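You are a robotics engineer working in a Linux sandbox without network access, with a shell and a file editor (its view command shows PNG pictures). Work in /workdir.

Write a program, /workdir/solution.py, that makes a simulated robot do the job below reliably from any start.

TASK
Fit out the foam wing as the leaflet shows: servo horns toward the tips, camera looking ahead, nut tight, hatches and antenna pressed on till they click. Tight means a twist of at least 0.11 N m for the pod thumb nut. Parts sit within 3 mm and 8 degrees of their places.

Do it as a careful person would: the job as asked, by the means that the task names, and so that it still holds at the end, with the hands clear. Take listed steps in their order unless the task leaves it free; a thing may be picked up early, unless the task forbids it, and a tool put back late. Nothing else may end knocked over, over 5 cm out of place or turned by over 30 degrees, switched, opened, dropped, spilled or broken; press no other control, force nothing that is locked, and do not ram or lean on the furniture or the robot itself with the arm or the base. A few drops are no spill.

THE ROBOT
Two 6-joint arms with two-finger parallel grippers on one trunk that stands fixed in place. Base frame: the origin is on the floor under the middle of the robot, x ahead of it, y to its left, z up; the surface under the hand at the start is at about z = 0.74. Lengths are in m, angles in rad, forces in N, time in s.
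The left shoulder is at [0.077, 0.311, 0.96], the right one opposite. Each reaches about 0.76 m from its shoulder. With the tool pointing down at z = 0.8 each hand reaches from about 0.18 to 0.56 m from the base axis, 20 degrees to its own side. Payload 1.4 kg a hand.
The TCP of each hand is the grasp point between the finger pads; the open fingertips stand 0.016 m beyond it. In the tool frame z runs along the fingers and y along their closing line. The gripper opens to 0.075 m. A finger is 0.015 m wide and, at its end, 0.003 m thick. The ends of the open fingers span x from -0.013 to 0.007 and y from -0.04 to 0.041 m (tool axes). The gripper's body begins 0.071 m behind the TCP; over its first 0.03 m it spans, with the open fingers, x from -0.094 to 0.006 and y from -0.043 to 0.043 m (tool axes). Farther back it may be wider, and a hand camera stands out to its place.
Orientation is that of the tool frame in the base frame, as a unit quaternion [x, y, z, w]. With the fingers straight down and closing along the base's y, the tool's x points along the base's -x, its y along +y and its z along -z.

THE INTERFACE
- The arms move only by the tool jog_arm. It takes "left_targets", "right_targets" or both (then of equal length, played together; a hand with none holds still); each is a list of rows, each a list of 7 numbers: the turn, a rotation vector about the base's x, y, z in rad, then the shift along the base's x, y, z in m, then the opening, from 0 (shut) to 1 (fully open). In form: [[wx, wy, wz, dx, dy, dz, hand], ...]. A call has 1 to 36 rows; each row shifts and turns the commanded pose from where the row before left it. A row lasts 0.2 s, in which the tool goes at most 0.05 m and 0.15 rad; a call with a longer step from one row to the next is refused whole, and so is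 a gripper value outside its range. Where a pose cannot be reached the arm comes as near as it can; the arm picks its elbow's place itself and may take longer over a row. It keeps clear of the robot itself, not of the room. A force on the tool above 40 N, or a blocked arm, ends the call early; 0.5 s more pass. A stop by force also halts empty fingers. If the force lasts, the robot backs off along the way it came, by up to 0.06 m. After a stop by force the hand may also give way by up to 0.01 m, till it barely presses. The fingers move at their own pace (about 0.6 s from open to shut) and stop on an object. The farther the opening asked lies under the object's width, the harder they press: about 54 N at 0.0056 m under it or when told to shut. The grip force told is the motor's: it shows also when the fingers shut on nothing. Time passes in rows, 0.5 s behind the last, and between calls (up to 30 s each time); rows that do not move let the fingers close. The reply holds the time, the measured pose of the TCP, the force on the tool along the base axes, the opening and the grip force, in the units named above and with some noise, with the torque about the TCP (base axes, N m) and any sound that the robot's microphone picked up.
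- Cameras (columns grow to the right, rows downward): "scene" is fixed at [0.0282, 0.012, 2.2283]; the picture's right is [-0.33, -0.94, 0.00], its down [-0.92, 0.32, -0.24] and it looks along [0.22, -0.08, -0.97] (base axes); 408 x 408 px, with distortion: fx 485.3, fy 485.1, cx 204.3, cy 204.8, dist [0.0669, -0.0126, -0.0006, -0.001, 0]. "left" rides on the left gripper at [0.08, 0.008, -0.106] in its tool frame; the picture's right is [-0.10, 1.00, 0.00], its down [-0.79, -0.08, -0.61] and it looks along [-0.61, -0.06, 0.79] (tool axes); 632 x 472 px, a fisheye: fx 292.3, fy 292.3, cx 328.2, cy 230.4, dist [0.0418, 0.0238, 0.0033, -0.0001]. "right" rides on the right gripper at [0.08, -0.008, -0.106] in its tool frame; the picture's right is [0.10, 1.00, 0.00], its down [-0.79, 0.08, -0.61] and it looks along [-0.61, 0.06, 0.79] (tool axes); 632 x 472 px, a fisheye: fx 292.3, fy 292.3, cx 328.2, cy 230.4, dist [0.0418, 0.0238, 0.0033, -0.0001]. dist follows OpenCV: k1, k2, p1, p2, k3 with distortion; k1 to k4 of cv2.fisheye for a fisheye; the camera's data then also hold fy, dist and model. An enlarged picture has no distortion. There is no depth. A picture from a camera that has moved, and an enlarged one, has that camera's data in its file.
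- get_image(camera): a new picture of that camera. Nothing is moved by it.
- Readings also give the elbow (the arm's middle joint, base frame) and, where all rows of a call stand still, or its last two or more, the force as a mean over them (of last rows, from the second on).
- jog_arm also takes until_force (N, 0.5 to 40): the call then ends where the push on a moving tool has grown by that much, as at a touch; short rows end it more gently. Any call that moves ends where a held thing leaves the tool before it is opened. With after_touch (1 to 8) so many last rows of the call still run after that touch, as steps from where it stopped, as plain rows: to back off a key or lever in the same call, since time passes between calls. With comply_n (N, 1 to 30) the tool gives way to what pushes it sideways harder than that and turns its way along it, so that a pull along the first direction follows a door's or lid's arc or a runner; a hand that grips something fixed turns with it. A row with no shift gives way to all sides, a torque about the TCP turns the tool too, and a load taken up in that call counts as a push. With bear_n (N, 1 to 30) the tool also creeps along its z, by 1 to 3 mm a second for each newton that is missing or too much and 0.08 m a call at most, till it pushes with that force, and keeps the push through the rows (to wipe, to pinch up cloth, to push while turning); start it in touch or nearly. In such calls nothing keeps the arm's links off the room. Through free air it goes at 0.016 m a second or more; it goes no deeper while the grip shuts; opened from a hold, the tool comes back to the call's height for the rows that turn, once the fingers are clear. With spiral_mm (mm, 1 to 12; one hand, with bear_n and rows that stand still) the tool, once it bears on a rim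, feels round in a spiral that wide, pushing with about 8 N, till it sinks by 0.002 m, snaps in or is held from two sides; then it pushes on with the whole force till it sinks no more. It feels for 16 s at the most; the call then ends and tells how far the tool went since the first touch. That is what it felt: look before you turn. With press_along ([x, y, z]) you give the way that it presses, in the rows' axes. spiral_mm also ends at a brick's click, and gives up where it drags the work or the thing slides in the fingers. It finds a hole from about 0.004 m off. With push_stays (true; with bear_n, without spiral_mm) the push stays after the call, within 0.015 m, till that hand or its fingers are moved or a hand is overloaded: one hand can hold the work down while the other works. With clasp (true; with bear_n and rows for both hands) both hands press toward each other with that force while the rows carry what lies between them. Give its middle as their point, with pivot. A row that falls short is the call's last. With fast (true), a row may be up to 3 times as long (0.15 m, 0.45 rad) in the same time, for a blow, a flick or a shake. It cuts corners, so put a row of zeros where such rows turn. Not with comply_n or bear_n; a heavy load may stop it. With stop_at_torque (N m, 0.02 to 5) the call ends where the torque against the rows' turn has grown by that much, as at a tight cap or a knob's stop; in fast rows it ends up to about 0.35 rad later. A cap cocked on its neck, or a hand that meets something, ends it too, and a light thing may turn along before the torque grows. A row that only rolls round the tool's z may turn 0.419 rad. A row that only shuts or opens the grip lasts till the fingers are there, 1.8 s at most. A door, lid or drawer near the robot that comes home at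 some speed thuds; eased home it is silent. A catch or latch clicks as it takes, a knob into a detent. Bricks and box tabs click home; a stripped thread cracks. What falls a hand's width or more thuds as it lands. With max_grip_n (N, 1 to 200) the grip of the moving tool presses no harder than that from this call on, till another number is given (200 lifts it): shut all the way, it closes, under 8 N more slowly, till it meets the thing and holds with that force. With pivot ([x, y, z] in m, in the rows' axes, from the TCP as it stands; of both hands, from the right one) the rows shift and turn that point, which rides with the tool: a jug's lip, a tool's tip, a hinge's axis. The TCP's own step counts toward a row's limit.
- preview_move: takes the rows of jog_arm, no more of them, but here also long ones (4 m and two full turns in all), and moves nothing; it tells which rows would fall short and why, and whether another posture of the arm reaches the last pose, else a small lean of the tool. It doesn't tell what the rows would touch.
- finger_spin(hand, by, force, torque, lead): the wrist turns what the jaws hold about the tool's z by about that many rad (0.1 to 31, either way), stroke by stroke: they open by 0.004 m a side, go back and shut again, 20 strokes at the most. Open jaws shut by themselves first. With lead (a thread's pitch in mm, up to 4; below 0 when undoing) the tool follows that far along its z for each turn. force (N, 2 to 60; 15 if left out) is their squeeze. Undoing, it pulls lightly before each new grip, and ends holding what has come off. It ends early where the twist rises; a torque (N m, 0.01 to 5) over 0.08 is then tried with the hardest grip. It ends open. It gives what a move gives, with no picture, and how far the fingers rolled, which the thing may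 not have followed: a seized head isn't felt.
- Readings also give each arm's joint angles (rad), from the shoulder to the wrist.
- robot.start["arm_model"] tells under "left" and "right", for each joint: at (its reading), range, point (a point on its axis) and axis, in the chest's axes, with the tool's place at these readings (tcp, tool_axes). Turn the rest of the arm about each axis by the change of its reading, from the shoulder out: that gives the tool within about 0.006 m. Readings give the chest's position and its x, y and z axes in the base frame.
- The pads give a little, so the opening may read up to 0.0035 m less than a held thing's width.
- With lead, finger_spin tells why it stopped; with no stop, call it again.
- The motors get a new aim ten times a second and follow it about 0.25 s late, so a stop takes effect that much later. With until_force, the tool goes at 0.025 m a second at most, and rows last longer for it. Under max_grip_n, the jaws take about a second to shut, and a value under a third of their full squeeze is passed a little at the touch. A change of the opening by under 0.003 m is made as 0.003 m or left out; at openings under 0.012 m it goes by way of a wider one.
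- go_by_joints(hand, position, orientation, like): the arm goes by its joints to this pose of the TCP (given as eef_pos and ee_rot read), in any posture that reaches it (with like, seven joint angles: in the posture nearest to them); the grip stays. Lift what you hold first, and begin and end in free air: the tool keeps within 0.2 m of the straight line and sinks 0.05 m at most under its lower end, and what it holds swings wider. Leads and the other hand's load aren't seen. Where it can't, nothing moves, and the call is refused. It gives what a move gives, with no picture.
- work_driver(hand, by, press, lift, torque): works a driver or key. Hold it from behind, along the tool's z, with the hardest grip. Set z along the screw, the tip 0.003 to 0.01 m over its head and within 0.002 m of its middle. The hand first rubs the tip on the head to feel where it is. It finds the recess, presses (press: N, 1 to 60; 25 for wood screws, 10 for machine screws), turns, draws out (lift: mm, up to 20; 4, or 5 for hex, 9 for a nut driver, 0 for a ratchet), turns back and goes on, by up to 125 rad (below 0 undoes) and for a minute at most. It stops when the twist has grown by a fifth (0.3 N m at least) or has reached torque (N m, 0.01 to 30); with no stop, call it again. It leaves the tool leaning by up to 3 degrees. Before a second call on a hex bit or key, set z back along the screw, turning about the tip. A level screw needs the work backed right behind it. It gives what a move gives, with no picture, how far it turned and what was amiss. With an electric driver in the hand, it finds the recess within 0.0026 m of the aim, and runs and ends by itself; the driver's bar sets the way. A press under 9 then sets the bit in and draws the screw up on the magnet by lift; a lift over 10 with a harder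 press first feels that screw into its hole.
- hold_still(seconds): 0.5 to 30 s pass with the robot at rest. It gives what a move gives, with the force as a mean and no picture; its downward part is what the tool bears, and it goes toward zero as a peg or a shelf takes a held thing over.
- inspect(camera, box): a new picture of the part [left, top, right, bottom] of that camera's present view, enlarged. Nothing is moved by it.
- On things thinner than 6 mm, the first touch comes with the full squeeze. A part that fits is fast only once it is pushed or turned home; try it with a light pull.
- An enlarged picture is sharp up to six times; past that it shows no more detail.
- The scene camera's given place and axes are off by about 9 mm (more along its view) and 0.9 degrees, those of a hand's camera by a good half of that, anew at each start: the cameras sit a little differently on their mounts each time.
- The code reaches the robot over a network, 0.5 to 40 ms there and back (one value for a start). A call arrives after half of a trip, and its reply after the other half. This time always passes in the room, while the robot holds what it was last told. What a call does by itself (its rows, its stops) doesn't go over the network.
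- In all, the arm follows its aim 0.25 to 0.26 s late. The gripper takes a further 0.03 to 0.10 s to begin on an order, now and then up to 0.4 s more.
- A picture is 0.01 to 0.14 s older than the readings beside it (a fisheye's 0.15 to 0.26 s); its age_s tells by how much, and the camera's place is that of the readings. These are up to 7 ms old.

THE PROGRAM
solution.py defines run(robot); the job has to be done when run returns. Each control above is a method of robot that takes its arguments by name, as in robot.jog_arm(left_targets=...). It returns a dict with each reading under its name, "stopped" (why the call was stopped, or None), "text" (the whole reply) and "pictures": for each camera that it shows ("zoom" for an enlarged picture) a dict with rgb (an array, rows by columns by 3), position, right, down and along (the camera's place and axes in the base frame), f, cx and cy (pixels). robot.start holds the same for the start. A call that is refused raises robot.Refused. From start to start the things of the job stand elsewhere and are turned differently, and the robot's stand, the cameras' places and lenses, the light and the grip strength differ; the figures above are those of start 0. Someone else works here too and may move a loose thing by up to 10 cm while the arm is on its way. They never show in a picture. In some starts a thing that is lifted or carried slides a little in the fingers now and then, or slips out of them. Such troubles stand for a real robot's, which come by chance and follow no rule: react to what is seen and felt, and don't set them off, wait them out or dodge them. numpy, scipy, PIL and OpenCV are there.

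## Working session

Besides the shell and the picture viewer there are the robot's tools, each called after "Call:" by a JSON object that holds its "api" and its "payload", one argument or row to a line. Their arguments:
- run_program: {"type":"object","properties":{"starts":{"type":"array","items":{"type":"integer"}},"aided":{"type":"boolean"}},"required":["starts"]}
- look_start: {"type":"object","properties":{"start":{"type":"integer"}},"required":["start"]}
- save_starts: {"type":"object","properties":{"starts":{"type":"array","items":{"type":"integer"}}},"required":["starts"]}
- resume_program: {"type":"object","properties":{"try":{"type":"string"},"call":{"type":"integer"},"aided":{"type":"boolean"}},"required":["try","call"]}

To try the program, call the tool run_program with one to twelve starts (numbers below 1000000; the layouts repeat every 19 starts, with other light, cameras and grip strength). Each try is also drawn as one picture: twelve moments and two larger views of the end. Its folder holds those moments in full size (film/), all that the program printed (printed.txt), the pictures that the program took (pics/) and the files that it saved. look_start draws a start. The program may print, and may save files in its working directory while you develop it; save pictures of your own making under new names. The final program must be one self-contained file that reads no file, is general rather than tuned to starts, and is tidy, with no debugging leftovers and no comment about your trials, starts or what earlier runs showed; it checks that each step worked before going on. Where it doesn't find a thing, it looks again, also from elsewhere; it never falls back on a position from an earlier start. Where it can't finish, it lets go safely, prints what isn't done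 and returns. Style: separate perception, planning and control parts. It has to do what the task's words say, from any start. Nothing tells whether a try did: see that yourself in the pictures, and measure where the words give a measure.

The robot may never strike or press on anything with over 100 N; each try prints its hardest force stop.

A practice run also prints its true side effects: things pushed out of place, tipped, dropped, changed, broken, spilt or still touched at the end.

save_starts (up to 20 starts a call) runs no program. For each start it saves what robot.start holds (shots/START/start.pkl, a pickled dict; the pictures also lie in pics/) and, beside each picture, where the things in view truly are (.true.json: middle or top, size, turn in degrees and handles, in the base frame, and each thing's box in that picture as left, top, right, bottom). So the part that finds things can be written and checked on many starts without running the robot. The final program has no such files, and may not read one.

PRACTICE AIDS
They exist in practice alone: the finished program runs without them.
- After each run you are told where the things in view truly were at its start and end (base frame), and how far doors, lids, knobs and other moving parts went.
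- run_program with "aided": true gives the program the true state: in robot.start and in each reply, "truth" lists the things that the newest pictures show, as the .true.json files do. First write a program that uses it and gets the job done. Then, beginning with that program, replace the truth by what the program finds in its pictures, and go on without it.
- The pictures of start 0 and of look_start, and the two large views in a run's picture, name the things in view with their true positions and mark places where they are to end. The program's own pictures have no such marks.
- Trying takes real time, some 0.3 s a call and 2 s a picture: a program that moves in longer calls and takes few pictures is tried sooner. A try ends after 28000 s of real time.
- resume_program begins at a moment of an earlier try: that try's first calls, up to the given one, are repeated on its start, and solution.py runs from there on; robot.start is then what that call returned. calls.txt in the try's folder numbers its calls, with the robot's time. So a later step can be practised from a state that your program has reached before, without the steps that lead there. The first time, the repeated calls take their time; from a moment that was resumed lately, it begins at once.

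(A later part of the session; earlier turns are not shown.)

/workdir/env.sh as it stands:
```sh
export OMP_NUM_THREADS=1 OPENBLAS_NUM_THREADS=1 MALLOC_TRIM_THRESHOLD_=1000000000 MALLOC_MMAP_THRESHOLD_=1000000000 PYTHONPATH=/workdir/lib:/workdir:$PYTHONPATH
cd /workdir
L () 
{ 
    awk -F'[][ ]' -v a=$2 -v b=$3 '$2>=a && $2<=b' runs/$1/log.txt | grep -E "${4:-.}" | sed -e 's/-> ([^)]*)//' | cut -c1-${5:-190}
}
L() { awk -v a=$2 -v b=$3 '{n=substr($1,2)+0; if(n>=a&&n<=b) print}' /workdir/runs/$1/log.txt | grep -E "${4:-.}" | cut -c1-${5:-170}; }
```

View /workdir/v/a.png

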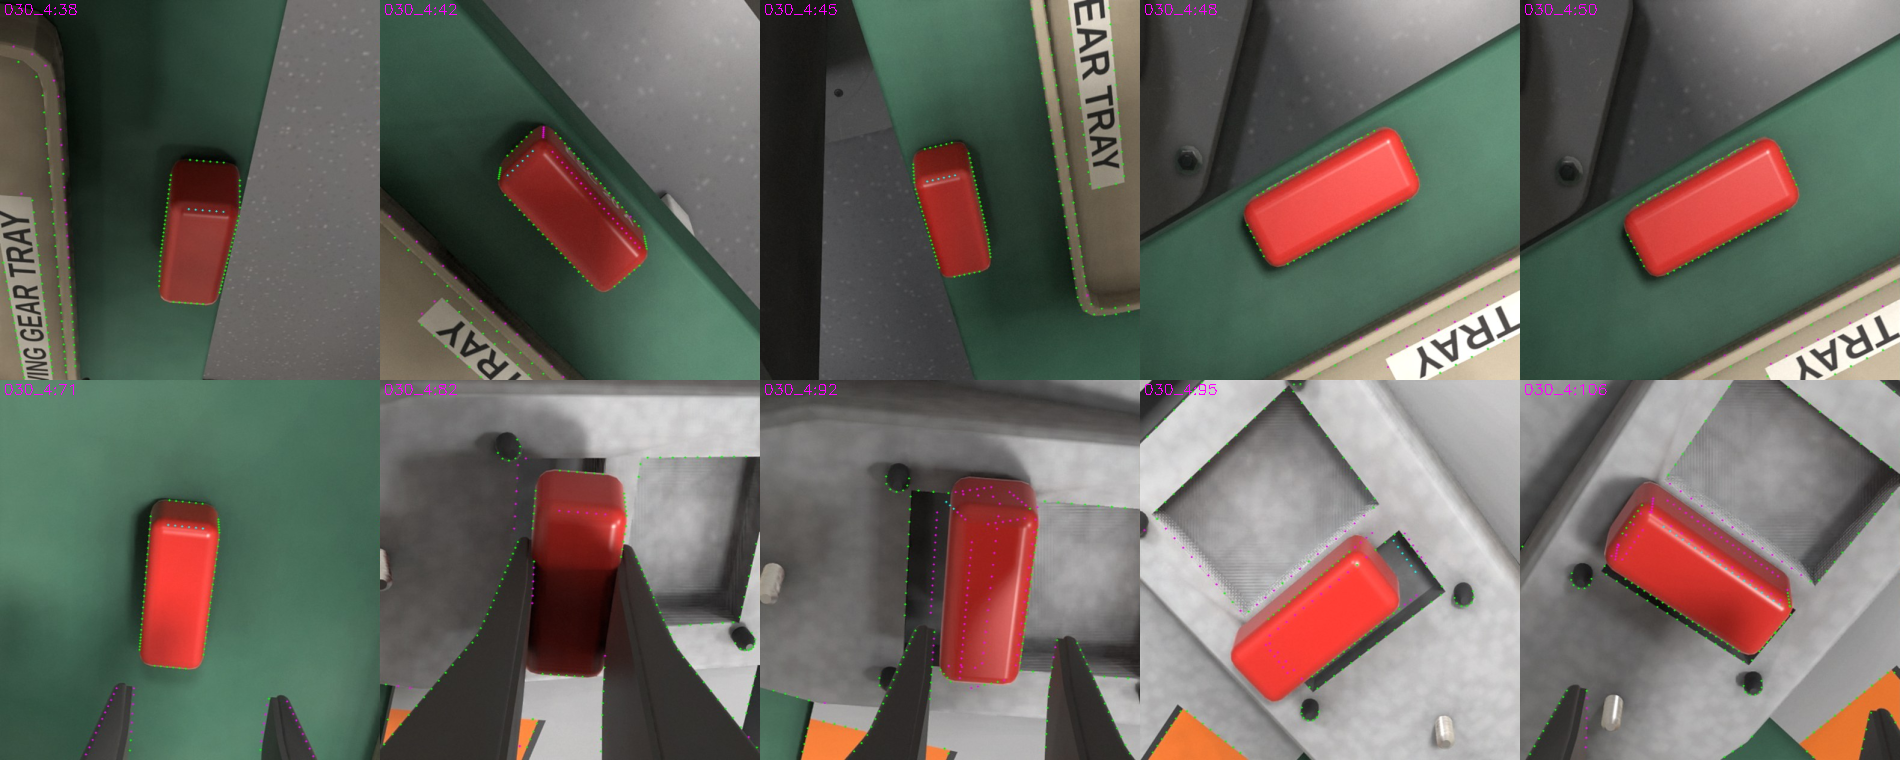

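```bash
cd /workdir; source env.sh; L 030_start4 79 90 "." 175; grep -n "def way_in" -A22 src/i_plan.py; grep -n "def colour_score" -B32 -A62 src/e_search.py
```

```text
[79 164s] look R wing (1.6 -0.3 1.3 | -0.1 -0.2 -0.0) load 0.86 (-0.0 0.0 0.4 | -0.0 0.5 -0.0) rel (2.3 1.7 38.2 | -0.3 -0.0 0.0) TRUE (77.0 1.7 65.0) yaw -180 tilt 180 z [57,
[80 166s] R 4r (1.1 -1.4 -20.7) -> (443.3 -80.9 796.7) F (2.9 1.6 -0.3) w14.0  rel (-2.7 -1.6 16.0 | -6.0 13.4 0.4)  
[82 166s] look R wing (1.5 -0.0 -1.3 | 0.2 -0.2 -0.0) load 0.88 (-0.1 -0.0 0.2 | 0.0 0.0 0.0) rel (-1.1 -1.5 14.5 | -5.8 13.2 0.3) TRUE (76.0 -1.3 40.0) yaw -179 tilt 166 z [3
[83 169s] R 3r (-0.4 -0.3 -2.5) -> (442.2 -84.4 791.2) F (-2.8 -1.1 0.6) w14.0  rel (-3.8 -4.9 10.4 | -6.0 14.0 0.2)  
[84 170s] R 3r (1.9 3.0 -0.9) -> (442.1 -84.0 791.2) F (0.6 0.7 -0.5) w14.0  rel (-3.8 -4.5 10.4 | -6.1 13.9 0.2)  
[85 171s] R 4r (5.8 6.3 -1.5) -> (441.9 -83.6 791.1) F (1.1 -0.2 0.2) w14.0  rel (-4.0 -4.1 10.3 | -6.1 13.9 0.2)  right hand out of reach, approached as far as the arm can: r
[86 172s] R 5r (-4.3 -1.6 -6.0) -> (438.4 -83.9 787.4) F (3.1 2.3 -0.4) w14.0  rel (-2.1 -1.9 6.0 | 0.4 -0.2 0.2)  
[87 174s] R 3r (0.0 0.0 -5.5) -> (438.6 -84.4 786.0) F (0.4 0.3 2.8) w14.0  rel (-1.9 -2.4 4.6 | 0.5 -0.2 0.2)  
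[88 175s] R 2r (-1.0 -1.0 -4.1) -> (438.6 -84.3 785.1) F (0.2 0.7 5.3) w14.0  rel (-1.8 -2.2 3.7 | 0.6 -0.5 0.2)  
[89 176s] R 1r (0.0 0.0 0.0) -> (437.4 -85.3 782.0) F (0.0 -0.1 0.5) w18.9    
[90 177s] R 4r (-0.5 -0.0 45.1) -> (434.7 -86.9 817.7) F (0.6 0.4 -0.6) w18.9    
215:def way_in(seat, corner):
216-    """The (offset from the seat, lean) through which a part comes to the mouth of its seat.  Into a
217-    pocket it dips with one corner, which is then pushed into the pocket's corner; over a slot it is
218-    swept until one end drops in."""
219-    half = KINDS[seat.kind].shape.solids[0].high[:2]
220-    if seat.fit == "pocket":
221-        dip = np.minimum((CORNER_DEPTH / 2 - corner * np.array(seat.rise) / 2) / (half - 1), 15 * DEG)
222-        offsets = [(-2 * corner, 9), (-2 * corner, 4), (-2 * corner, 1.5), (2 * corner, 1)]
223-    elif seat.fit == "slot":
224-        along = np.array([seat.kind == "fin", seat.kind == "spar"])
225-        dip, lead = 3 * DEG * along, -corner * np.where(along, 4, 2)
226-        offsets = [(lead, 9), (lead, 3), (lead, -0.5), (3 * corner, -3)]
227-    else:
228-        dip, offsets = (0, 0), [(np.zeros(2), height) for height in (9, 4, 1.5)]
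229-    lean = np.r_[-corner[1] * dip[1], corner[0] * dip[0], 0]
230-    return [(np.r_[aside, seat.rim + height], lean) for aside, height in offsets]
231-
232-
233-class Planner:
234-    """Chooses hands, grasps, stops and routes for the scene as it is known."""
235-    DETOUR = 2.5        # what setting a part down on the way costs
236-
237-    def __init__(self, scene):
166-        colours, shown = view.colours(self.points, 1.0)
167-        features = colour_features(colours)
168-        self.colours = np.array([solid.colour for solid in kind.shape.solids] + [""])
169-        self.matches = {colour: (colour_match(features, colour) * shown).astype(np.float32) for colour in self.colours[:-1]}
170-        self.rays = unit(self.points[self.slack:-self.slack, self.slack:-self.slack] - self.eye)
171-
172-    def scores(self, frame):
173-        """For each shift of the silhouette, how well the colours in it fit and those around it do not."""
174-        back = inv(frame)
175-        rays = self.rays.reshape(-1, 3) @ back[:3, :3].T
176-        painted = self.colours[self.kind.shape.paint(apply(back, self.eye), rays)].reshape(self.rays.shape[:2])
177-        inside = (painted != "").astype(np.uint8)
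178-        near = cv2.dilate(inside, None)
179-        total, weights = 0, 1e-6
180-        for colour, match in self.matches.items():
181-            mine = (painted == colour).astype(np.uint8)
182-            around = cv2.dilate(mine, None, iterations=3) > np.where(inside, cv2.dilate(mine, None), near)
183-            if mine.sum() > 2 and around.any():
184-                weight = math.sqrt(mine.sum())
185-                total = total + weight * cv2.matchTemplate(match, balanced(mine, around), cv2.TM_CCORR)
186-                weights += weight
187-        return total / weights + np.zeros((2 * self.slack + 1,) * 2)
188-
189-    def best_shift(self, frame):
190-        """The best score, and the pose slid along the table to where it is reached."""
191-        scores = self.scores(frame)
192-        row, column = np.unravel_index(scores.argmax(), scores.shape)
193-        centre = apply(frame, self.kind.spot)
194-        ray = centre + self.cell * ((row - self.slack) * self.upward + (column - self.slack) * self.across) - self.eye
195-        return scores[row, column], shift(*(self.eye + ray * (centre[2] - self.eye[2]) / ray[2] - centre)) @ frame
196-
197-
198:def colour_score(view, kind, frame):
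199-    return Patch(view, kind, apply(frame, kind.spot), 0).scores(frame).max()
200-
201-
202-def poses_near(view, kind, point, floor, down, slack):
203-    """Poses of a part near a line of sight with `down` pointing down, best first, each with its colour score."""
204-    eye, height = view.camera[:3, 3], apply(kind.resting(down, 0, 0, 0, floor), kind.spot)[2]
205-    spot = eye + (point - eye) * (height - eye[2]) / (point[2] - eye[2])
206-    patch = Patch(view, kind, spot, slack)
207-    period = 2 * np.pi / (kind.turns if abs(down[2]) > 0.99 else 1)
208-    angles = np.linspace(0, period, math.ceil(period * patch.half / 4.5), endpoint=False)
209-    tried = [patch.best_shift(kind.resting(down, angle, *spot[:2], floor)) for angle in angles]
210-    peaks = [this for number, this in enumerate(tried)
211-             if this[0] >= max(tried[number - 1][0], tried[(number + 1) % len(tried)][0])]
212-    return sorted(peaks, key=lambda entry: -entry[0])
213-
214-
215-def resting_doubt(kind, frame, slide, spin, lift, lean):
216-    """The covariance of a lying part's pose: in mm and degrees along the table, then off it."""
217-    carry = adjoint(inv(frame) @ shift(*apply(frame, kind.centre)))
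218-    return carry @ spread((slide, slide, lift), (lean, lean, spin)) @ carry.T
219-
220-
221-def levelled(kind, frame):
222-    """A lying part's pose without the leans that are too slight to be told from none."""
223-    up, half = frame[2, :3].copy(), (kind.shape.high - kind.shape.low) / 2
224-    up[np.abs(up) < np.maximum(0.05, np.minimum(1 / np.maximum(half, half[np.abs(up).argmax()]), 0.2))] = 0
225-    return frame @ shift(*kind.shape.middle) @ turn(np.cross(unit(up), frame[2, :3])) @ shift(*-kind.shape.middle)
226-
227-
228-def grounded(kind, frame, floor, eye):
229-    """The pose of a part, slid along the line of sight onto the floor if it all but touches that."""
230-    excess, sight = apply(frame, kind.shape.corners)[:, 2].min() - floor, frame[:3, 3] - eye
231-    return shift(*-excess * sight / sight[2]) @ frame if excess < 3 else frame
232-
233-
234-def settle_on_edges(view, kind, frame, blockers=()):
235-    """Fits a part near a resting pose, letting it lean only where the edges ask for that.
236-    Gives how likely it is that the part is there, from 0 to 1, and its pose."""
237-    reach = np.clip(np.linalg.norm(view.camera[:3, 3] - frame[:3, 3]) / 300, 0.6, 1.2) * np.array([4, 2, 1.2])
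238-    fit = view.fit(kind.shape, frame, resting_doubt(kind, frame, 4, 8, 1.5, 1), reach, blockers)
239-    if 0.25 < fit.support < 0.72:
240-        leaning = view.fit(kind.shape, fit.frame, resting_doubt(kind, fit.frame, 4, 8, 4, 10), np.r_[reach[0], reach], blockers)
241-        fit = leaning if leaning.support > fit.support + 0.07 else fit
242-    return max(colour_score(view, kind, fit.frame), 0) ** 0.5 * fit.support, levelled(kind, fit.frame)
243-
244-
245-CERTAIN, SURE, LIKELY = 0.66, 0.56, 0.42      # scores of a part that has been seen
246-PRINT = 0.12                                    # the least contrast of lettering
247-
248-
249-def identify(view, kind, point, floor, slack, thorough=False):
250-    """The likeliest pose of a part near a line of sight, as settle_on_edges gives it."""
251-    best = (0.0, None)
252-    for down in kind.rests:
253-        for colour, frame in poses_near(view, kind, point, floor, down, slack)[:2]:
254-            edge_on = kind.thin and kind.turns == 1 and abs(unit(view.camera[:3, 3] - point) @ frame[:3, 1]) < 0.2
255-            if colour > 0.25 and not edge_on:
256-                score, frame = settle_on_edges(view, kind, frame)
257-                best = max(best, (score * (1 if down[2] < -0.99 else 0.88), frame), key=lambda entry: entry[0])
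258-        if best[0] > (0.85 if thorough else SURE):
259-            break
260-    return best
```

```bash
cd /workdir; source env.sh; cat src/d_fit.py | sed -n 70,204p; cat lib/rp.py
```

```text
        self.size = np.array(self.rgb.shape[1::-1])
        self.blurred = {}

    def project(self, points):
        if self.bend is None:
            return points[..., :2] / np.maximum(points[..., 2:], 1e-3) * self.focal + self.centre
        off_axis = np.maximum(np.hypot(points[..., 0], points[..., 1]), 1e-9)
        angle = np.arctan2(off_axis, points[..., 2])
        scale = angle * np.polynomial.polynomial.polyval(angle ** 2, self.bend) / off_axis
        return points[..., :2] * scale[..., None] * self.focal + self.centre

    def rays(self, pixels):
        flat = (np.asarray(pixels, float) - self.centre) / self.focal
        if self.bend is None:
            return unit(np.concatenate([flat, np.ones_like(flat[..., :1])], -1))
        radius = np.maximum(np.linalg.norm(flat, axis=-1, keepdims=True), 1e-9)
        angle = radius
        for _ in range(8):
            angle = radius / np.polynomial.polynomial.polyval(angle ** 2, self.bend)
        return np.concatenate([flat / radius * np.sin(angle), np.cos(angle)], -1)

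    def holds(self, points, border=3):
        pixels = self.project(points)
        inside = np.all((pixels > border) & (pixels < self.size - 1 - border), -1)
        return inside & (points[..., 2] > 0.42 * np.linalg.norm(points, axis=-1))

    def pixel_size(self, points):
        """Millimetres that one pixel covers at these points."""
        distance = np.linalg.norm(points, axis=-1)
        return (distance if self.bend is not None else np.abs(points[..., 2]) ** 1.5 / distance ** 0.5) / self.focal[0]

    def sample(self, points, blur=0.7):
        blur = round(blur, 1)
        if blur not in self.blurred:
            self.blurred[blur] = cv2.GaussianBlur(self.rgb, (0, 0), blur)
        pixels = self.project(points).astype(np.float32).reshape(len(points), -1, 2)
        colours = cv2.remap(self.blurred[blur], pixels, None, cv2.INTER_LINEAR, borderMode=cv2.BORDER_REPLICATE)
        return colours.reshape(points.shape)


@dataclass
class Edges:
    """Edge points of a shape, each with the image edges that it may be."""
    index: np.ndarray       # which of the shape's edge points
    points: np.ndarray      # in the shape's frame
    planes: np.ndarray      # per candidate, the normal of the plane through the camera and the image edge
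    merit: np.ndarray       # per candidate, from 0 to 1
    sigma: np.ndarray
    weight: np.ndarray
    crease: np.ndarray


def find_edges(pictures, shape, frame, reach, blockers=(), choices=3):
    """Searches across the shape's visible edges, each in the sharpest picture that shows it.
    `frame` is the shape's pose in the camera's frame; blockers are (shape, pose, margin)."""
    eye = inv(frame)[:3, 3]
    local, along, normal, shows, crease = shape.contour(eye)
    points = apply(frame, local)
    sizes = np.array([np.where(picture.holds(points), picture.pixel_size(points), np.inf) for picture in pictures])
    index = np.flatnonzero(shows & np.isfinite(sizes.min(0)))
    probe = local[index] + 0.15 * normal[index] * (shape.owner[shape.edge[index]] >= 0)[:, None]
    hidden = shape.hides(eye, probe)
    hidden &= np.arange(len(shape.solids)) != shape.owner[shape.edge[index]][:, None]
    index = index[~hidden.any(1)]
    for other, other_frame, margin in blockers:
        back = inv(other_frame)
        index = index[~other.hides(back[:3, 3], apply(back, points[index]), margin, 0.5 + 2 * margin).any(1)]
    found = []
    for number, picture in enumerate(pictures):
        mine = index[sizes.argmin(0)[index] == number]
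        if not len(mine):
            continue
        pixel = sizes[number, mine]
        stride = np.maximum(pixel * 0.8, reach / 12)
        half = int(np.clip(np.ceil(reach / stride.min()), 3, 12)) + 3
        tangent, across = along[mine] @ frame[:3, :3].T, normal[mine] @ frame[:3, :3].T
        line = points[mine, None] + (np.arange(-half, half + 1) * stride[:, None])[..., None] * across[:, None]
        width = (0.33 * shape.length[mine])[:, None, None] * tangent[:, None]
        blur = max(0.7, 0.6 * float(np.median(stride / pixel)))
        profile = sum(picture.sample(line + side * width, blur) for side in (-1, 0, 1)) / 3
        slope = np.linalg.norm(profile[:, 2:] - profile[:, :-2], axis=-1)[:, 1:-1]
        features, lean = colour_features(profile), np.zeros(profile.shape[:2])
        colours = shape.colour[shape.edge[mine]]
        for colour in set(colours):
            lean[colours == colour] = colour_lean([f[colours == colour] for f in features], colour)
        fall = lean[:, 1:-5] - lean[:, 5:-1]
        before, strength, after = slope[:, :-2], slope[:, 1:-1], slope[:, 2:]
        merit = strength / (strength + 25) * ((strength >= before) & (strength > after) & (strength > 5))
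        merit *= np.where(crease[mine, None], 0.6, np.clip(fall, 0.02, 1))
        best = np.argsort(-merit, 1)[:, :choices]
        peak = 0.5 * (before - after) / np.minimum(before - 2 * strength + after, -1e-6)
        offset = (best + np.clip(np.take_along_axis(peak, best, 1), -0.5, 0.5) - (half - 3)) * stride[:, None]
        planes = unit(np.cross(tangent[:, None], points[mine, None] + offset[..., None] * across[:, None]))
        planes *= np.sign(dot(planes, across[:, None]))[..., None]
        edge = shape.edge[mine]
        slack = shape.slack[edge] + crease[mine] * (0.1 + 0.4 * shape.radius[edge])
        found.append((mine, local[mine], planes, np.take_along_axis(merit, best, 1),
                      np.hypot(slack, 0.5 * stride), np.minimum(shape.length[mine] / 3, 1), crease[mine]))
    return Edges(*(np.concatenate(column) for column in zip(*found))) if found else None


@dataclass
class Fit:
    frame: np.ndarray
    information: np.ndarray     # inverse covariance of a small step in the shape's own axes, from the edges alone
    support: float = 0.0        # share of the visible outline that lies on a fitting image edge
    seen: float = 0.0           # length of the visible outline
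    edges: Edges = None


def fit_shape(pictures, shape, guess, covariance, reaches, blockers=(), prior=None):
    """Moves the shape from `guess` onto the image edges.  `covariance` tells how far it may lie from
    the prior pose (the guess, if none is given), in the shape's own axes."""
    frame, prior, stiffness = guess, guess if prior is None else prior, np.linalg.inv(covariance)
    fit = Fit(guess, np.zeros((6, 6)))
    for reach in reaches:
        edges = find_edges(pictures, shape, frame, reach, blockers)
        if edges is None:
            return Fit(frame, np.zeros((6, 6)))
        for scale in reach * np.array([0.6, 0.45, 0.3, 0.2, 0.15, 0.1]):
            planes = edges.planes @ frame[:3, :3]
            miss = dot(edges.planes, apply(frame, edges.points)[:, None])
            width = np.hypot(scale, 1.5 * edges.sigma)[:, None]
            likely = edges.merit * np.exp(-0.5 * (miss / width) ** 2)
            likely /= likely.sum(1, keepdims=True) + 0.12
            weight = (likely * (edges.weight / (edges.sigma ** 2 + 0.1 * scale ** 2))[:, None]).ravel()
            rows = np.concatenate([planes, np.cross(edges.points[:, None], planes)], -1).reshape(-1, 6)
            information = 0.3 * (rows.T * weight) @ rows
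            pull = 0.3 * (rows.T * weight) @ miss.ravel() + stiffness @ as_step(inv(prior) @ frame)
            frame = frame @ from_step(-np.linalg.solve(information + stiffness, pull))
        length = shape.length[edges.index] * ~edges.crease
        fit = Fit(frame, information, likely.sum(1) @ length / max(length.sum(), 1e-6), length.sum(), edges)
    return fit


"""offline replay of an observation"""
from cal import *
import core
def load_obs(run,call):
    a,b=run.split('_'); scene,hand,shots,opening,others=pickle.load(open(f'/workdir/runs/{a}_start{b}/obs/{call:04d}.pkl','rb'))
    for s in shots: s['rgb']=np.ascontiguousarray(cv2.imdecode(s['rgb'],1)[...,::-1])
    for p in scene.parts:
        if p.seat: p.seat=next(s for s in SEATS if s.name==p.seat.name)
    return scene,hand,shots,opening,others
def replay(run,call):
    scene,*rest=load_obs(run,call); return scene,scene.observe(*rest)
def part(scene,name): return next(p for p in scene.parts if p.name==name)
def f6(s): return '('+' '.join(f'{x:.1f}' for x in s[:3])+' | '+' '.join(f'{x/DEG:.1f}' for x in s[3:])+')'
```

```bash
cd /workdir; source env.sh; sed -n 1,214p src/i_plan.py
```

```text
# ======================================================================================
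# Planning: grasps, ways to bring a part to its seat, routes and viewpoints
# ======================================================================================

RAISES = np.array([0, 4, 9, 16, 26, 40.0])      # heights over a grasp at which the hand must be free
LEAST_ROOM = 1.2
GRAZING = -1.5          # the room left where fingertips may touch what a part lies on
CRUISE_ROOM = 25.0
LEAST_MARGIN = 0.07
TIP_DOWN = DOWNWARD @ shift(0, 0, -TIP)         # an upright tool with its fingertips at the origin
NUT_OPENING, SOCKET_OPENING = 26, 28
ROLL_STEP = 5 * DEG
CORNER_DEPTH = 4.0      # how much deeper than its middle a part's lowest corner goes into a pocket


@dataclass
class Grasps:
    """Poses of the tool in a part's frame that share their orientation, each with a cost."""
    tools: np.ndarray
    costs: np.ndarray
    width: float


def grasps_toward(kind, grip, closing, approach):
    """Grasps of a pair of faces from one direction, at several places and depths."""
    rotation = np.array([np.cross(closing, approach), closing, approach]).T
    size = np.array(grip.high, float) - grip.low
    narrow = np.sort(np.delete(size, grip.axis))[0]
    spans = [[low + length / 2] if axis == grip.axis else np.arange(low + 0.25, low + length, 0.5)
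             for axis, (low, length) in enumerate(zip(grip.low, size))]
    face = np.stack(np.meshgrid(*spans), -1).reshape(-1, 3) @ rotation
    sections, spare = np.array(FINGER_SECTIONS)[::-1].T, max(np.ptp(face[:, 0]) - 11, 0) / 2
    tools, costs = [], []
    for aside in np.linspace(-spare, spare, 2 * min(math.ceil(spare / 4), 3) + 1) + face[:, 0].mean():
        x = face[:, 0] - aside - 1
        first = face[np.abs(x + 1) < 4, 2].min()
        for bite in (3, 4.5, 6, 8, 11, 15):
            z = face[:, 2] - first - bite + TIP
            held = face[(z < TIP) & (z > -5) & (x < 5) & (x > np.interp(z, sections[0], sections[1]))]
            depth = min(len(held) / 4 / min(narrow, 12), bite)
            if depth > 2.4:
                lever = rotation @ held.mean(0) - kind.centre
                tools.append(pose(rotation @ (aside + 1, face[0, 1], first + bite - TIP), rotation))
                costs.append(0.6 * (5 / depth) ** 2 + 0.5 * np.linalg.norm(lever) / kind.shape.extent + lever[:2] @ lever[:2] / 15 ** 2)
    free = kind.shape.clearance(carried(np.array(tools), hand_spheres(size[grip.axis] + 1)[:, :3]).reshape(-1, 3))
    free = (free.reshape(len(tools), -1) - hand_spheres(0)[:, 3]).min(1) > 0
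    order = [number for number in np.argsort(costs) if free[number]]
    return Grasps(np.array(tools)[order], np.array(costs)[order], size[grip.axis]) if order else None


@functools.lru_cache(maxsize=None)
def grasp_families(name):
    """All grasps of a kind of part, less those that only repeat another one by its symmetry."""
    kind, families = KINDS[name], []
    for grip, sign, angle in itertools.product(kind.grips, (1, -1), np.arange(24) * 15 * DEG):
        closing = sign * np.eye(3)[grip.axis]
        approach = turn(closing, angle)[:3, :3] @ np.roll(closing, 1)
        repeats = any(np.allclose((symmetry @ family.tools[0])[:3, 1:3].T, (closing, approach), atol=0.01)
                      for symmetry in kind.symmetries[1:] for family in families)
        if not repeats and (family := grasps_toward(kind, grip, closing, approach)):
            families.append(family)
    return families


def raised(tools, heights, way=Z):
    """The poses moved along a direction by each of the heights; this adds an axis to the stack."""
    result = np.repeat(tools[..., None, :, :], len(heights), -3)
    result[..., :3, 3] += np.outer(heights, way)
    return result


def way_out(tool):
    """The steepest direction in which open fingers slide off a part."""
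    return unit(Z - tool[2, 1] * tool[:3, 1])


def tipped(kind, frame, tool):
    """The move that tips a part onto an edge, from which it falls back, so that its tool leans less."""
    corners, centre, way = apply(frame, kind.shape.corners), apply(frame, kind.centre), unit(tool[:3, 2] * (1, 1, 0))
    floor = corners[:, 2].min()
    base = ((corners[corners[:, 2] < floor + 1.5] - centre) @ way).max()
    angle = np.clip(math.atan2(base, centre[2] - floor) - 12 * DEG, 0, 30 * DEG)
    move = shift(*centre) @ turn(np.cross(Z, way), angle) @ shift(*-centre)
    return shift(0, 0, floor - apply(move, corners)[:, 2].min()) @ move


@dataclass
class Hold:
    """How a hand takes or leaves a part at one place."""
    hand: str
    frame: np.ndarray       # the part's pose
    symmetry: np.ndarray    # the turn of the part that the grasp refers to
    grasp: np.ndarray
    width: float
    opening: float
    offset: np.ndarray      # takes the part from its pose to where it is let go
    least_room: float

    @property
    def tool(self):
        return self.offset @ self.frame @ self.symmetry @ self.grasp

    @property
    def short(self):
        """How far over its seat the part is let go."""
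        return self.offset[2, 3]


@dataclass
class Carry:
    """One way of a part: to a seat, or else to a stop on the table."""
    cost: float = np.inf
    take: Hold = None
    leave: Hold = None
    seat: Seat = None


class Site:
    """Rates the grasps with which a hand can take or leave a part in a given pose."""

    def __init__(self, planner, hand, kind, families, frame, obstacles, taking, seat=None, least_room=LEAST_ROOM):
        self.planner, self.calibration, self.hand, self.kind, self.families = planner, planner.calibration, hand, kind, families
        self.frame, self.obstacles, self.taking, self.seat, self.least_room = frame, obstacles, taking, seat, least_room
        self.symmetries, self.rated = kind.symmetries if kind else [np.eye(4)], {}
        frames = frame @ np.array(self.symmetries)
        self.bounds = self.reach_cost(frames[:, None] @ np.array([family.tools[0] for family in families]), 0.1)
        self.bound = self.bounds.min(0)

    def reach_cost(self, tools, leniency=0.0):
        margin = self.calibration.margin(self.hand, raised(tools, RAISES[[0, -1]])).min(-1) + leniency
        tilt, skew_grip = np.arccos(np.clip(-tools[..., 2, 2], -1, 1)), np.abs(tools[..., 2, 1])
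        cost = 0.8 * (tilt / (45 * DEG)) ** 2 + 40 * np.maximum(0.3 - margin, 0) ** 2 + 2 * skew_grip
        fits = (margin > (LEAST_MARGIN if self.taking or self.least_room > 0 else -0.03)) & (skew_grip < 0.6) & (tilt < 80 * DEG)
        if self.seat:
            lean = -np.sign(tools[..., 2, 0]) * tilt / DEG
            fits &= (lean > self.seat.leans[0]) & (lean < self.seat.leans[1])
        return np.where(fits, cost, np.inf)

    def options(self, width, tool):
        """The (opening, offset of letting go, cost) to choose from."""
        if self.taking:
            return [(max(width + 2 * slack, 12), np.eye(4), 0) for slack in (4.5, 2.8)]
        if self.seat:
            heights = np.linspace(0, self.seat.caught, 1 + math.ceil(self.seat.caught / 1.8))
            offsets = [(shift(0, 0, height), 0.5 * share + share ** 4) for height, share in zip(heights, heights / self.seat.caught)]
        elif self.kind.topples and self.frame[2, 2] > 0.9:
            offsets = [(np.eye(4), 0)]
        else:
            offsets = [(np.eye(4), 0), (shift(0, 0, 5), 1.7)]
            offsets += [(shift(0, 0, 2) @ tipped(self.kind, self.frame, tool), 1.5)] if tool[2, 2] > -0.8 else []
        return [(max(width + 4, 12), *entry) for entry in offsets]

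    def rate(self, number):
        """For each grasp of a family its cost here and the hold that has this cost."""
        if number not in self.rated:
            family = self.families[number]
            costs, holds = np.full(len(family.tools), np.inf), [None] * len(family.tools)
            for index in np.argsort(self.bounds[:, number])[:8]:
                if self.bounds[index, number] + 0.3 >= costs.min():
                    break
                symmetry = self.symmetries[index]
                for opening, offset, extra in self.options(family.width, self.frame @ symmetry @ family.tools[0]):
                    tools = offset @ self.frame @ symmetry @ family.tools
                    cost = self.reach_cost(tools) + extra + self.planner.misgivings(self.hand, tools)
                    cost[cost < costs] += self.room_cost(tools[cost < costs], opening, family.width)
                    for better in np.flatnonzero(cost < costs):
                        costs[better] = cost[better]
                        holds[better] = Hold(self.hand, self.frame, symmetry, family.tools[better], family.width, opening, offset,
                                             self.least_room)
            self.rated[number] = costs, holds
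        return self.rated[number]

    def room_cost(self, tools, opening, width):
        if not len(tools):
            return 0
        kinematics = self.calibration.kinematics[self.hand]
        room = self.obstacles.room_for_arm(kinematics, tools, opening, 4)
        if (free := room > self.least_room).any():
            sweep = raised(tools[free], RAISES[1:], way_out(tools[0]))
            room[free] = np.minimum(room[free], self.obstacles.room_for_arm(kinematics, sweep, opening, 4).min(-1))
        room = np.minimum(room, (opening - width) / 2) if self.taking else room
        return np.where(room > self.least_room, (4 - room) ** 2 / 7, np.inf)

    def least(self, number):
        return (self.rate(number)[0] + self.families[number].costs).min()

    def least_with(self, extras, limit):
        """The least cost here, if it is under a limit, with an extra cost for each family."""
        best = np.inf
        for number in np.argsort(self.bound + extras):
            if self.bound[number] + extras[number] < min(best, limit):
                best = min(best, self.least(number) + extras[number])
        return best


def best_carry(source, target, limit=np.inf):
    """The cheapest carry from one site to another that costs less than `limit`."""
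    best = Carry(limit)
    bounds = source.bound + target.bound + [family.costs[0] for family in source.families]
    for number in np.argsort(bounds):
        if bounds[number] >= best.cost:
            break
        if source.least(number) + target.bound[number] < best.cost:
            (take_costs, takes), (leave_costs, leaves) = source.rate(number), target.rate(number)
            costs = take_costs + leave_costs + source.families[number].costs
            if costs.min() < best.cost:
                best = Carry(costs.min(), takes[costs.argmin()], leaves[costs.argmin()], target.seat)
    return best if best.take else Carry()


def cheapest(carries):
    return min(carries, key=lambda carry: carry.cost, default=Carry())
```

```bash
cd /workdir; source env.sh; sed -n 233,533p src/i_plan.py; grep "^\[85 " runs/030_start4/log.txt | cut -c130-500
```

```text
class Planner:
    """Chooses hands, grasps, stops and routes for the scene as it is known."""
    DETOUR = 2.5        # what setting a part down on the way costs

    def __init__(self, scene):
        self.scene, self.calibration = scene, scene.calibration
        self.shunned = []       # the holds that have not worked

    def misgivings(self, hand, tools):
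        """What some poses cost for being at the place of one that has not worked, and the more if they are like it."""
        costs = np.zeros(len(tools))
        for hold in self.shunned:
            near = np.linalg.norm(tools[:, :3, 3] - hold.tool[:3, 3], axis=1) < 30
            alike = np.einsum("nij,ij->n", tools[:, :3, :3], hold.tool[:3, :3]) > 1 + 2 * math.cos(20 * DEG)
            costs += (hold.hand == hand) * near * (0.8 + 1.5 * alike)
        return costs

    def obstacles(self, *left_out):
        return Obstacles(self.scene.furniture() + self.scene.lying(*left_out))

    def sites(self, part, frame, obstacles, taking, seat=None, least_room=LEAST_ROOM):
        return [Site(self, hand, part.kind, grasp_families(part.name), frame, obstacles, taking, seat, least_room) for hand in HANDS]

    def plan(self, part, seat):
        """The first carry of the cheapest way to bring a lying part to its seat."""
        obstacles = self.obstacles(part)
        sources = self.sites(part, self.scene.where(part), obstacles, True)
        targets = self.sites(part, self.scene.wing @ seat.frame, obstacles, False, seat)
        best = cheapest(map(best_carry, sources, targets))
        if best.cost > 2 * self.DETOUR:
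            best = cheapest([best, self.by_way_of_stop(part, seat, sources, targets, best.cost - self.DETOUR)])
        if not best.take:
            sources = self.sites(part, self.scene.where(part), obstacles, True, least_room=GRAZING)
            best = self.by_way_of_stop(part, seat, sources, targets, np.inf)
        return best

    def still_fits(self, part, hold):
        """A planned hold, moved to where the part has now been seen; None if the fingers have no room there."""
        frame = self.scene.where(part)
        frame = frame @ nearest_symmetry(part.kind, frame, hold.frame)
        moved = replace(hold, frame=frame)
        sweep = raised(moved.tool, RAISES, way_out(moved.tool))
        room = self.obstacles(part).room_for_arm(self.calibration.kinematics[hold.hand], sweep, hold.opening, 4).min()
        distance, angle = gap(frame, hold.frame)
        reached = self.calibration.margin(hold.hand, moved.tool) > LEAST_MARGIN / 2
        return moved if distance < 15 and angle < 12 * DEG and reached and room > hold.least_room - 0.8 else None

    def leaving(self, part, width, frame, obstacles, seat=None):
        """The (cost, hold) with which a part, as it is now held, can be left in a pose."""
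        family = Grasps(inv(part.frame)[None], np.zeros(1), width)
        costs, holds = Site(self, part.bearer, part.kind, [family], frame, obstacles, False, seat, -0.5).rate(0)
        return costs[0], holds[0]

    def widest(self, part, hold):
        """How wide the fingers can open to leave a part that they have set down."""
        sweep, kinematics = raised(hold.tool, RAISES, way_out(hold.tool)), self.calibration.kinematics[hold.hand]
        openings = np.minimum(hold.opening + np.array([18, 10, 4]), FULL_OPENING)
        return next((opening for opening in openings if self.obstacles(part).room_for_arm(kinematics, sweep, opening, 4).min() > 2.5),
                    hold.opening)

    def put_aside(self, part, width):
        """A hold with which a part, as it is now held, can be set down somewhere; or None."""
        obstacles = self.obstacles()
        stops = self.table_stops(part, obstacles, 3) + ([] if part.taken_from is None else [(part.taken_from, 0.6)])
        for spot, angle in itertools.product(self.free_spots(part, obstacles, 3), range(0, 360, 45)):
            frame = turn(Z, angle * DEG) @ DOWNWARD @ part.frame        # on a corner, to fall over as it will
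            lowest = min(apply(frame, part.kind.shape.corners)[:, 2].min(), -TIP)
            stops.append((shift(*(spot - apply(frame, part.kind.centre))[:2], spot[2] - lowest) @ frame, 3))
        choices = [self.leaving(part, width, frame, obstacles) + (extra,) for frame, extra in stops]
        return min(choices, key=lambda choice: choice[0] + 3 * choice[2], default=(0, None))[1]

    def table_stops(self, part, obstacles, count):
        """Poses in which a part can be set down, each with a cost."""
        kind = part.kind
        stops = [(kind.resting(down, angle * DEG, *spot), 0 if down[2] < -0.99 else 0.5, spot[2])
                 for spot in self.free_spots(part, obstacles, count) for down in kind.rests[part.name == "fin":]
                 for angle in np.arange(0, 360 / (kind.turns if abs(down[2]) > 0.99 else 1), 22.5)]
        return [(frame, cost) for frame, cost, floor in stops
                if obstacles.room(apply(frame, kind.shape.skin) * (1, 1, 0) + (floor + 6) * Z, 0, 5) > 4.9]

    def free_spots(self, part, obstacles, count):
        """Free places between the trays where both arms reach well, and places in the trays.  What
        could roll off the table is kept in a tray."""
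        corners = np.vstack([apply(frame, TRAY.corners) for _, frame in self.scene.trays()])
        hull = ConvexHull(corners[:, :2]).equations
        spots = table_grid(TABLE + 0.0, 15).reshape(-1, 3)
        spots = spots[(spots[:, :2] @ hull[:, :2].T + hull[:, 2]).max(1) < 8]
        bases = [kinematics.base for kinematics in self.calibration.kinematics.values()]
        reach = np.max([np.linalg.norm(spots - base, axis=1) for base in bases], 0)
        areas = [] if part.kind.topples else [(spots[np.argsort(reach + 3 * np.maximum(270 - spots[:, 0], 0))], count)]
        for _, frame in self.scene.trays():
            spots = apply(frame, np.array(list(itertools.product(range(-105, 106, 15), range(-45, 46, 15), [TRAY_FLOOR]))))
            reach = np.min([np.linalg.norm(spots - base, axis=1) for base in bases], 0)
            areas.append((spots[np.argsort(np.abs(reach - 420) + 0.5 * np.abs(spots[:, 1] - frame[1, 3]))], 3 if part.kind.topples else 1))
        radius = min(np.linalg.norm((part.kind.shape.corners - part.kind.spot)[:, :2], axis=1).max(), 30) + 12
        rings, chosen = np.vstack([circle(0, 0, 5.5, share * radius, 16) for share in (0.3, 0.65, 1)]), []
        for spots, count in areas:
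            limit = len(chosen) + count
            for spot in spots[obstacles.room(spots[:, None] + rings, 0, 5) > 4.9]:
                if len(chosen) < limit and all(np.linalg.norm(spot - other) > 55 for other in chosen):
                    chosen.append(spot)
        return chosen

    def by_way_of_stop(self, part, seat, sources, targets, limit):
        """A carry to a stop from which further carries lead to the seat.  A fin, which does not stand
        by itself, can stop in the other fin's socket."""
        obstacles = self.obstacles(part)
        stops = [(frame, extra + 3 * (part.name == "fin"), None) for frame, extra in self.table_stops(part, obstacles, 6)]
        stops += [(self.scene.wing @ other.frame, 0, other) for other in SEATS if other.kind == part.name == "fin"
                  and other is not seat and all(fitted.seat is not other for fitted in self.scene.parts)]
        least = [[np.array([site.least(number) if bound < 6 else np.inf for number, bound in enumerate(site.bound)])
                  for site in ends] for ends in (sources, targets)]
        sites = [self.sites(part, frame, obstacles, False, socket) for frame, _, socket in stops]
        if not sites:
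            return Carry()
        reach, extras = np.array([[site.bound for site in pair] for pair in sites]), np.array([stop[1] for stop in stops])
        into, onward = ((reach + ends).min((1, 2)) for ends in least)
        further = np.full(len(stops), np.inf)       # the least cost from a stop by way of more stops
        for _ in range(2):
            via = (reach + (extras + np.minimum(onward, further))[:, None, None]).min(0) + 2 * self.DETOUR
            further = (reach + via + [family.costs[0] for family in sources[0].families]).min((1, 2))
        bounds, best = into + extras + np.minimum(onward, further), Carry(limit)
        for number in np.argsort(bounds)[:60]:
            if bounds[number] + 0.4 >= best.cost:
                break
            first = cheapest(map(best_carry, sources, sites[number]))
            if first.take:
                again, limit = self.sites(part, stops[number][0], obstacles, True), best.cost - first.cost
                rest = cheapest(best_carry(*ends, limit) for ends in zip(again, targets)).cost
                if further[number] < onward[number]:
                    rest = min(rest, *(site.least_with(costs, limit) for site, costs in zip(again, via)))
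                first.cost += extras[number] + rest
                best = cheapest([best, first])
        return Carry(best.cost + self.DETOUR, best.take, best.leave, best.seat) if best.take else Carry()

    def pose_costs(self, hand, tools, opening, lift, others=()):
        """The costs of some poses of a tool that is to be free from `lift` over them."""
        kinematics = self.calibration.kinematics[hand]
        margin = self.calibration.margin(hand, raised(tools, RAISES[[0, -1]])).min(-1)
        room = self.obstacles().room_for_arm(kinematics, shift(0, 0, lift) @ tools, opening, 7)
        distance = Obstacles(others).room_for_arm(kinematics, shift(0, 0, 30) @ tools, opening, 40)
        costs = 40 * np.maximum(0.3 - margin, 0) ** 2 + (7 - room) / 3 + (40 - distance) / 15
        return np.where((margin > LEAST_MARGIN) & (room > 2) & (distance > 12), costs, np.inf)

    def pointing(self, hand, point, turns):
        """Poses of a tool, for a list of (lean, roll) in degrees, whose shut fingertips lie on a point."""
        place = shift(*point) @ self.facing(hand, point)
        return np.array([place @ turn(Y, -lean * DEG) @ turn(Z, roll * DEG) @ TIP_DOWN for lean, roll in turns])

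    def touch(self, point):
        """A hand and a pose of its tool, as upright as can be, whose shut fingertips lie on a point."""
        turns, choices = list(itertools.product((0, 10, 20, 30, 45), range(-90, 91, 30))), []
        costs = np.array([(tilt / 15) ** 2 + abs(roll) / 150 for tilt, roll in turns])
        for hand in HANDS:
            tools = self.pointing(hand, point, turns)
            choices += zip(costs + self.pose_costs(hand, tools, 0, 9), tools, itertools.repeat(hand))
        cost, tool, hand = min(choices, key=lambda choice: choice[0])
        return (hand, tool) if cost < np.inf else (None, None)

    def nudge(self, part):
        """A hand, a pose of its tool with shut fingertips on a part that cannot be taken where it lies,
        and the shift by which it draws the part to a better place; or None."""
        frame, obstacles = self.scene.where(part), self.obstacles(part)
        skin, shifts = apply(frame, part.kind.shape.skin), []
        for angle, length in itertools.product(np.arange(12) * 30 * DEG, (20, 50, 90, 140)):
            way = length * np.array([math.cos(angle), math.sin(angle), 0])
            rooms = obstacles.room(skin + 3 * Z + np.linspace(0, 1, 8)[:, None, None] * way, 0, 2)
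            if rooms[1:].min() >= min(rooms[0], 1):
                sites = self.sites(part, shift(*way) @ frame, obstacles, True)
                shifts.append((min(site.least_with(np.zeros(len(site.families)), 6) for site in sites) + length / 150, way))
        tops = skin[:, :2] * 0.7 + 0.3 * apply(frame, part.kind.centre)[:2]
        depths = [part.kind.shape.entries(apply(inv(frame), (*top, TABLE + 150)), -frame[2:3, :3]).min() for top in tops]
        tops = np.c_[tops, TABLE + 150 - np.array(depths)][np.isfinite(depths)]
        turns, best = list(itertools.product(range(0, 61, 10), range(-105, 106, 15))), (np.inf, None)
        for cost, way in sorted(shifts, key=lambda pair: pair[0])[:4]:
            point = tops[(tops @ (unit(way) - Z)).argmax()]
            for hand in HANDS:
                tools = self.pointing(hand, point, turns)
                costs = sum(self.pose_costs(hand, shift(*share * way) @ tools, 0, 7) for share in (0, 0.5, 1))
                costs += np.array([tilt / 30 for tilt, _ in turns]) + 3 * cost
                best = min(best, (costs.min(), (hand, tools[costs.argmin()], way)), key=lambda pair: pair[0])
        return best[1]

    def facing(self, hand, point):
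        """The turn that takes x to the direction from an arm's base to a point."""
        return turn(Z, math.atan2(*(point - self.calibration.kinematics[hand].base)[1::-1]))

    def rolls(self, hand, tool, way, opening, others):
        """The poses of a tool rolled round the stud, as far as it can go one way; 1 is the way that tightens."""
        axis, kinematics = self.scene.wing @ shift(STUD_X, 0, 0), self.calibration.kinematics[hand]
        tools = np.array([axis @ turn(Z, -way * angle) @ inv(axis) @ tool for angle in np.arange(45) * ROLL_STEP])
        obstacles = self.obstacles(*[part for part in self.scene.parts if part.name == "nut"])
        room = obstacles.room_for_arm(kinematics, shift(0, 0, 4) @ tools, opening, 4)
        distance = Obstacles(others).room_for_arm(kinematics, shift(0, 0, 15) @ tools, opening, 12)
        free = (self.calibration.margin(hand, tools) > 0.16) & (room > 2) & (distance >= min(distance[0] - 1, 10))
        return tools[:max(np.argmin(np.r_[free, False]), 1)]

    def stroke(self, hand, height, others=()):
        """The poses through which a hand turns the nut, which stands at a height over its seat, in one go."""
        point = apply(self.scene.wing @ NUT_SEAT.frame, (0, 0, max(height, 0.8) + 4.5))
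        tools = self.pointing(hand, point, [(15, 0), (24, 0), (33, 0)])
        strokes = [np.array([*self.rolls(hand, tool, -1, 20, others)[:0:-1], *self.rolls(hand, tool, 1, 20, others)]) for tool in tools]
        return max(strokes, key=lambda stroke: min(len(stroke), 30))

    def steadying(self, hand, others):
        """A pose in which a hand holds the wing by a fin's socket, as clear of some shapes as can be; or None."""
        ways = list(itertools.product((54, 79, 104), range(-45, 46, 15), (0, np.pi)))
        tools = [self.scene.wing @ shift(x, SIDE[hand] * 202, 16) @ turn(Y, lean * DEG) @ turn(Z, flip) @ TIP_DOWN for x, lean, flip in ways]
        costs = self.pose_costs(hand, np.array(tools), SOCKET_OPENING, 2, others)
        costs += [(lean / 45) ** 2 + abs(x - 79) / 50 for x, lean, _ in ways]
        return tools[costs.argmin()] if costs.min() < np.inf else None

    def wing_goal(self):
        """Where the wing is to be slid so that all its seats are in reach; None if they are."""
        wing, base = self.scene.wing, self.calibration.kinematics["right"].base
        farthest = np.clip(base[0] + math.sqrt(max(490 ** 2 - (wing[1, 3] - base[1]) ** 2, 0)) - STUD_X, 345, 400)
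        if 312 < wing[0, 3] < farthest and abs(heading(wing)) < 14 * DEG:
            return None
        middle = np.mean([frame[1, 3] for _, frame in self.scene.trays()]) if len(self.scene.trays()) == 2 else wing[1, 3]
        return shift(np.clip(wing[0, 3], 332, max(farthest - 25, 332)), np.clip(wing[1, 3], middle - 12, middle + 12), TABLE)

    def tray_goal(self, name):
        """Where a tray is to be slid so that its parts are clear of the robot's shelf; None if they are."""
        frame = self.calibration.place(name)
        middles = [apply(part.frame, part.kind.centre) for part in self.scene.parts if part.bearer == name]
        nearest = min((apply(frame, middle)[0] for middle in middles if np.all(np.abs(middle[:2]) < TRAY.high[:2])), default=np.inf)
        return frame @ shift(38, 0, 0) if nearest < 208 else None

    def sliding(self, name, goal):
        """How a hand takes the wing by its fuselage, or a tray by its rim, and slides it to a pose."""
        start = self.calibration.place(name)
        if name == "wing":
            places = [shift(x, 0, 13) for x in ((-93, 88) if goal[0, 3] < start[0, 3] else (88, -93))]
            costs, width, leans = (0, 2.0), FUSELAGE_WIDTH, range(-45, 46, 15)
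        else:
            places = [shift(x, y, TRAY_FLOOR + 1.4) for x in range(-120, 121, 30) for y in (-91.5, 91.5)]
            costs, width, leans = [abs(place[0, 3] - 60) / 150 for place in places], 3.0, [0]
        families = [Grasps((place @ turn(Y, lean * DEG) @ turn(Z, flip) @ TIP_DOWN)[None], np.array([cost]), width)
                    for place, cost in zip(places, costs) for lean in leans for flip in (0, np.pi)]
        before = self.obstacles()
        with self.calibration.supposing(name, goal):
            after = self.obstacles()
        return cheapest(best_carry(*[Site(self, hand, None, families, frame, obstacles, True)
                                     for frame, obstacles in ((start, before), (goal, after))]) for hand in HANDS).take

    def route(self, hand, start, goal, opening, others):
        """Poses that lead a hand and its load from start to goal clear of everything, or None."""
        kinematics, part = self.calibration.kinematics[hand], self.scene.load(hand)
        obstacles, load = self.obstacles().plus(others), part and (part.kind.shape, part.frame)
        ends = kinematics.angles(np.array([start, goal]))
        choices = [ends[:0]]
        for level in (TABLE + 110, TABLE + 160, TABLE + 220):
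            lifted = np.array([shift(0, 0, max(level - end[2, 3], 0)) @ end for end in (start, goal)])
            choices.append(np.clip(kinematics.angles(lifted), *(kinematics.limits + (0.08, -0.08)).T))
        hub = kinematics.angles(shift(*kinematics.base + (340, 0, 0)) @ DOWNWARD)
        hubs = np.where([True, False, False, False, False, True], ends, hub)
        choices += [np.array([choices[2][0], *hubs, choices[2][1]]), hubs]
        best = (-np.inf, None)
        for vias in choices:
            corners = np.vstack([ends[0], vias, ends[1]])
            angles = np.vstack([corners[:1]] + [np.linspace(a, b, math.ceil(np.abs(b - a).max() / 0.05) + 1)[1:]
                                                for a, b in zip(corners, corners[1:])])
            tools = kinematics.tool(angles)
            room = obstacles.room_for_arm(kinematics, tools, opening, CRUISE_ROOM, load)
            along = np.r_[0, np.cumsum(np.linalg.norm(np.diff(tools[:, :3, 3], axis=0), axis=1))]
            needed = np.minimum(min(room[0], 0.6 * room[0]) + 0.15 * along, 0.6 * room[-1] + 0.15 * (along[-1] - along))
            spare = (room - np.minimum(needed, CRUISE_ROOM - 1)).min()
            if spare >= 0:
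                return np.array([*tools[1:-1], goal])
            if room.min() >= min(room[0], room[-1], 6) and spare > best[0]:
                best = spare, np.array([*tools[1:-1], goal])
        return best[1]

    def viewpoint(self, hand, target, distance, others, used=(), along=-Z):
        """A pose from which the hand's camera sees a point, about along the given direction and unlike
        the views used so far."""
        kinematics, mount = self.calibration.kinematics[hand], self.calibration.mounts[hand]
        bearing = math.atan2(*(target - kinematics.base)[1::-1])
        tools, costs = [], []
        for swing, pitch, slant in itertools.product(np.arange(-125, 126, 25), (-80, -60, -40, -20, 0, 15), (20, 40)):
            rotation = (turn(Z, bearing + swing * DEG) @ turn(Y, pitch * DEG) @ DOWNWARD)[:3, :3]
            sight = rotation @ (-math.sin(slant * DEG), 0, math.cos(slant * DEG))
            tools.append(pose(target - distance * sight - rotation @ mount[:3, 3], rotation))
            alike = max((math.exp(-(np.linalg.norm(sight - other) / 0.45) ** 2) for other in used), default=0)
            costs.append(4 * (1 - sight @ along) + abs(swing) / 250 + abs(pitch) / 100 + 3 * alike)
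        tools, part = np.array(tools), self.scene.load(hand)
        room = self.obstacles().plus(others).room_for_arm(kinematics, tools, FULL_OPENING, CRUISE_ROOM,
                                                          part and (part.kind.shape, part.frame))
        costs = np.where((self.calibration.margin(hand, tools) > 0.1) & (room >= CRUISE_ROOM), costs, np.inf)
        return (costs.min(), tools[costs.argmin()]) if np.isfinite(costs.min()) else (np.inf, None)

    def hemmed_in(self, hand, tool, opening):
        part = self.scene.load(hand)
        load = part and (part.kind.shape, part.frame)
        return self.obstacles().room_for_arm(self.calibration.kinematics[hand], tool, opening, 12, load) < 12

    def parking(self, hand):
        """Where a hand waits, out of the other's way."""
        return shift(*self.calibration.kinematics[hand].base) @ turn(Z, SIDE[hand] * 45 * DEG) @ shift(290, 0, 0) @ DOWNWARD


 of reach, approached as far as the arm can: row 2 (row 2: joint 4 at its end (1 is at the shoulder); short by 0.003 m and 0.017 rad)
```

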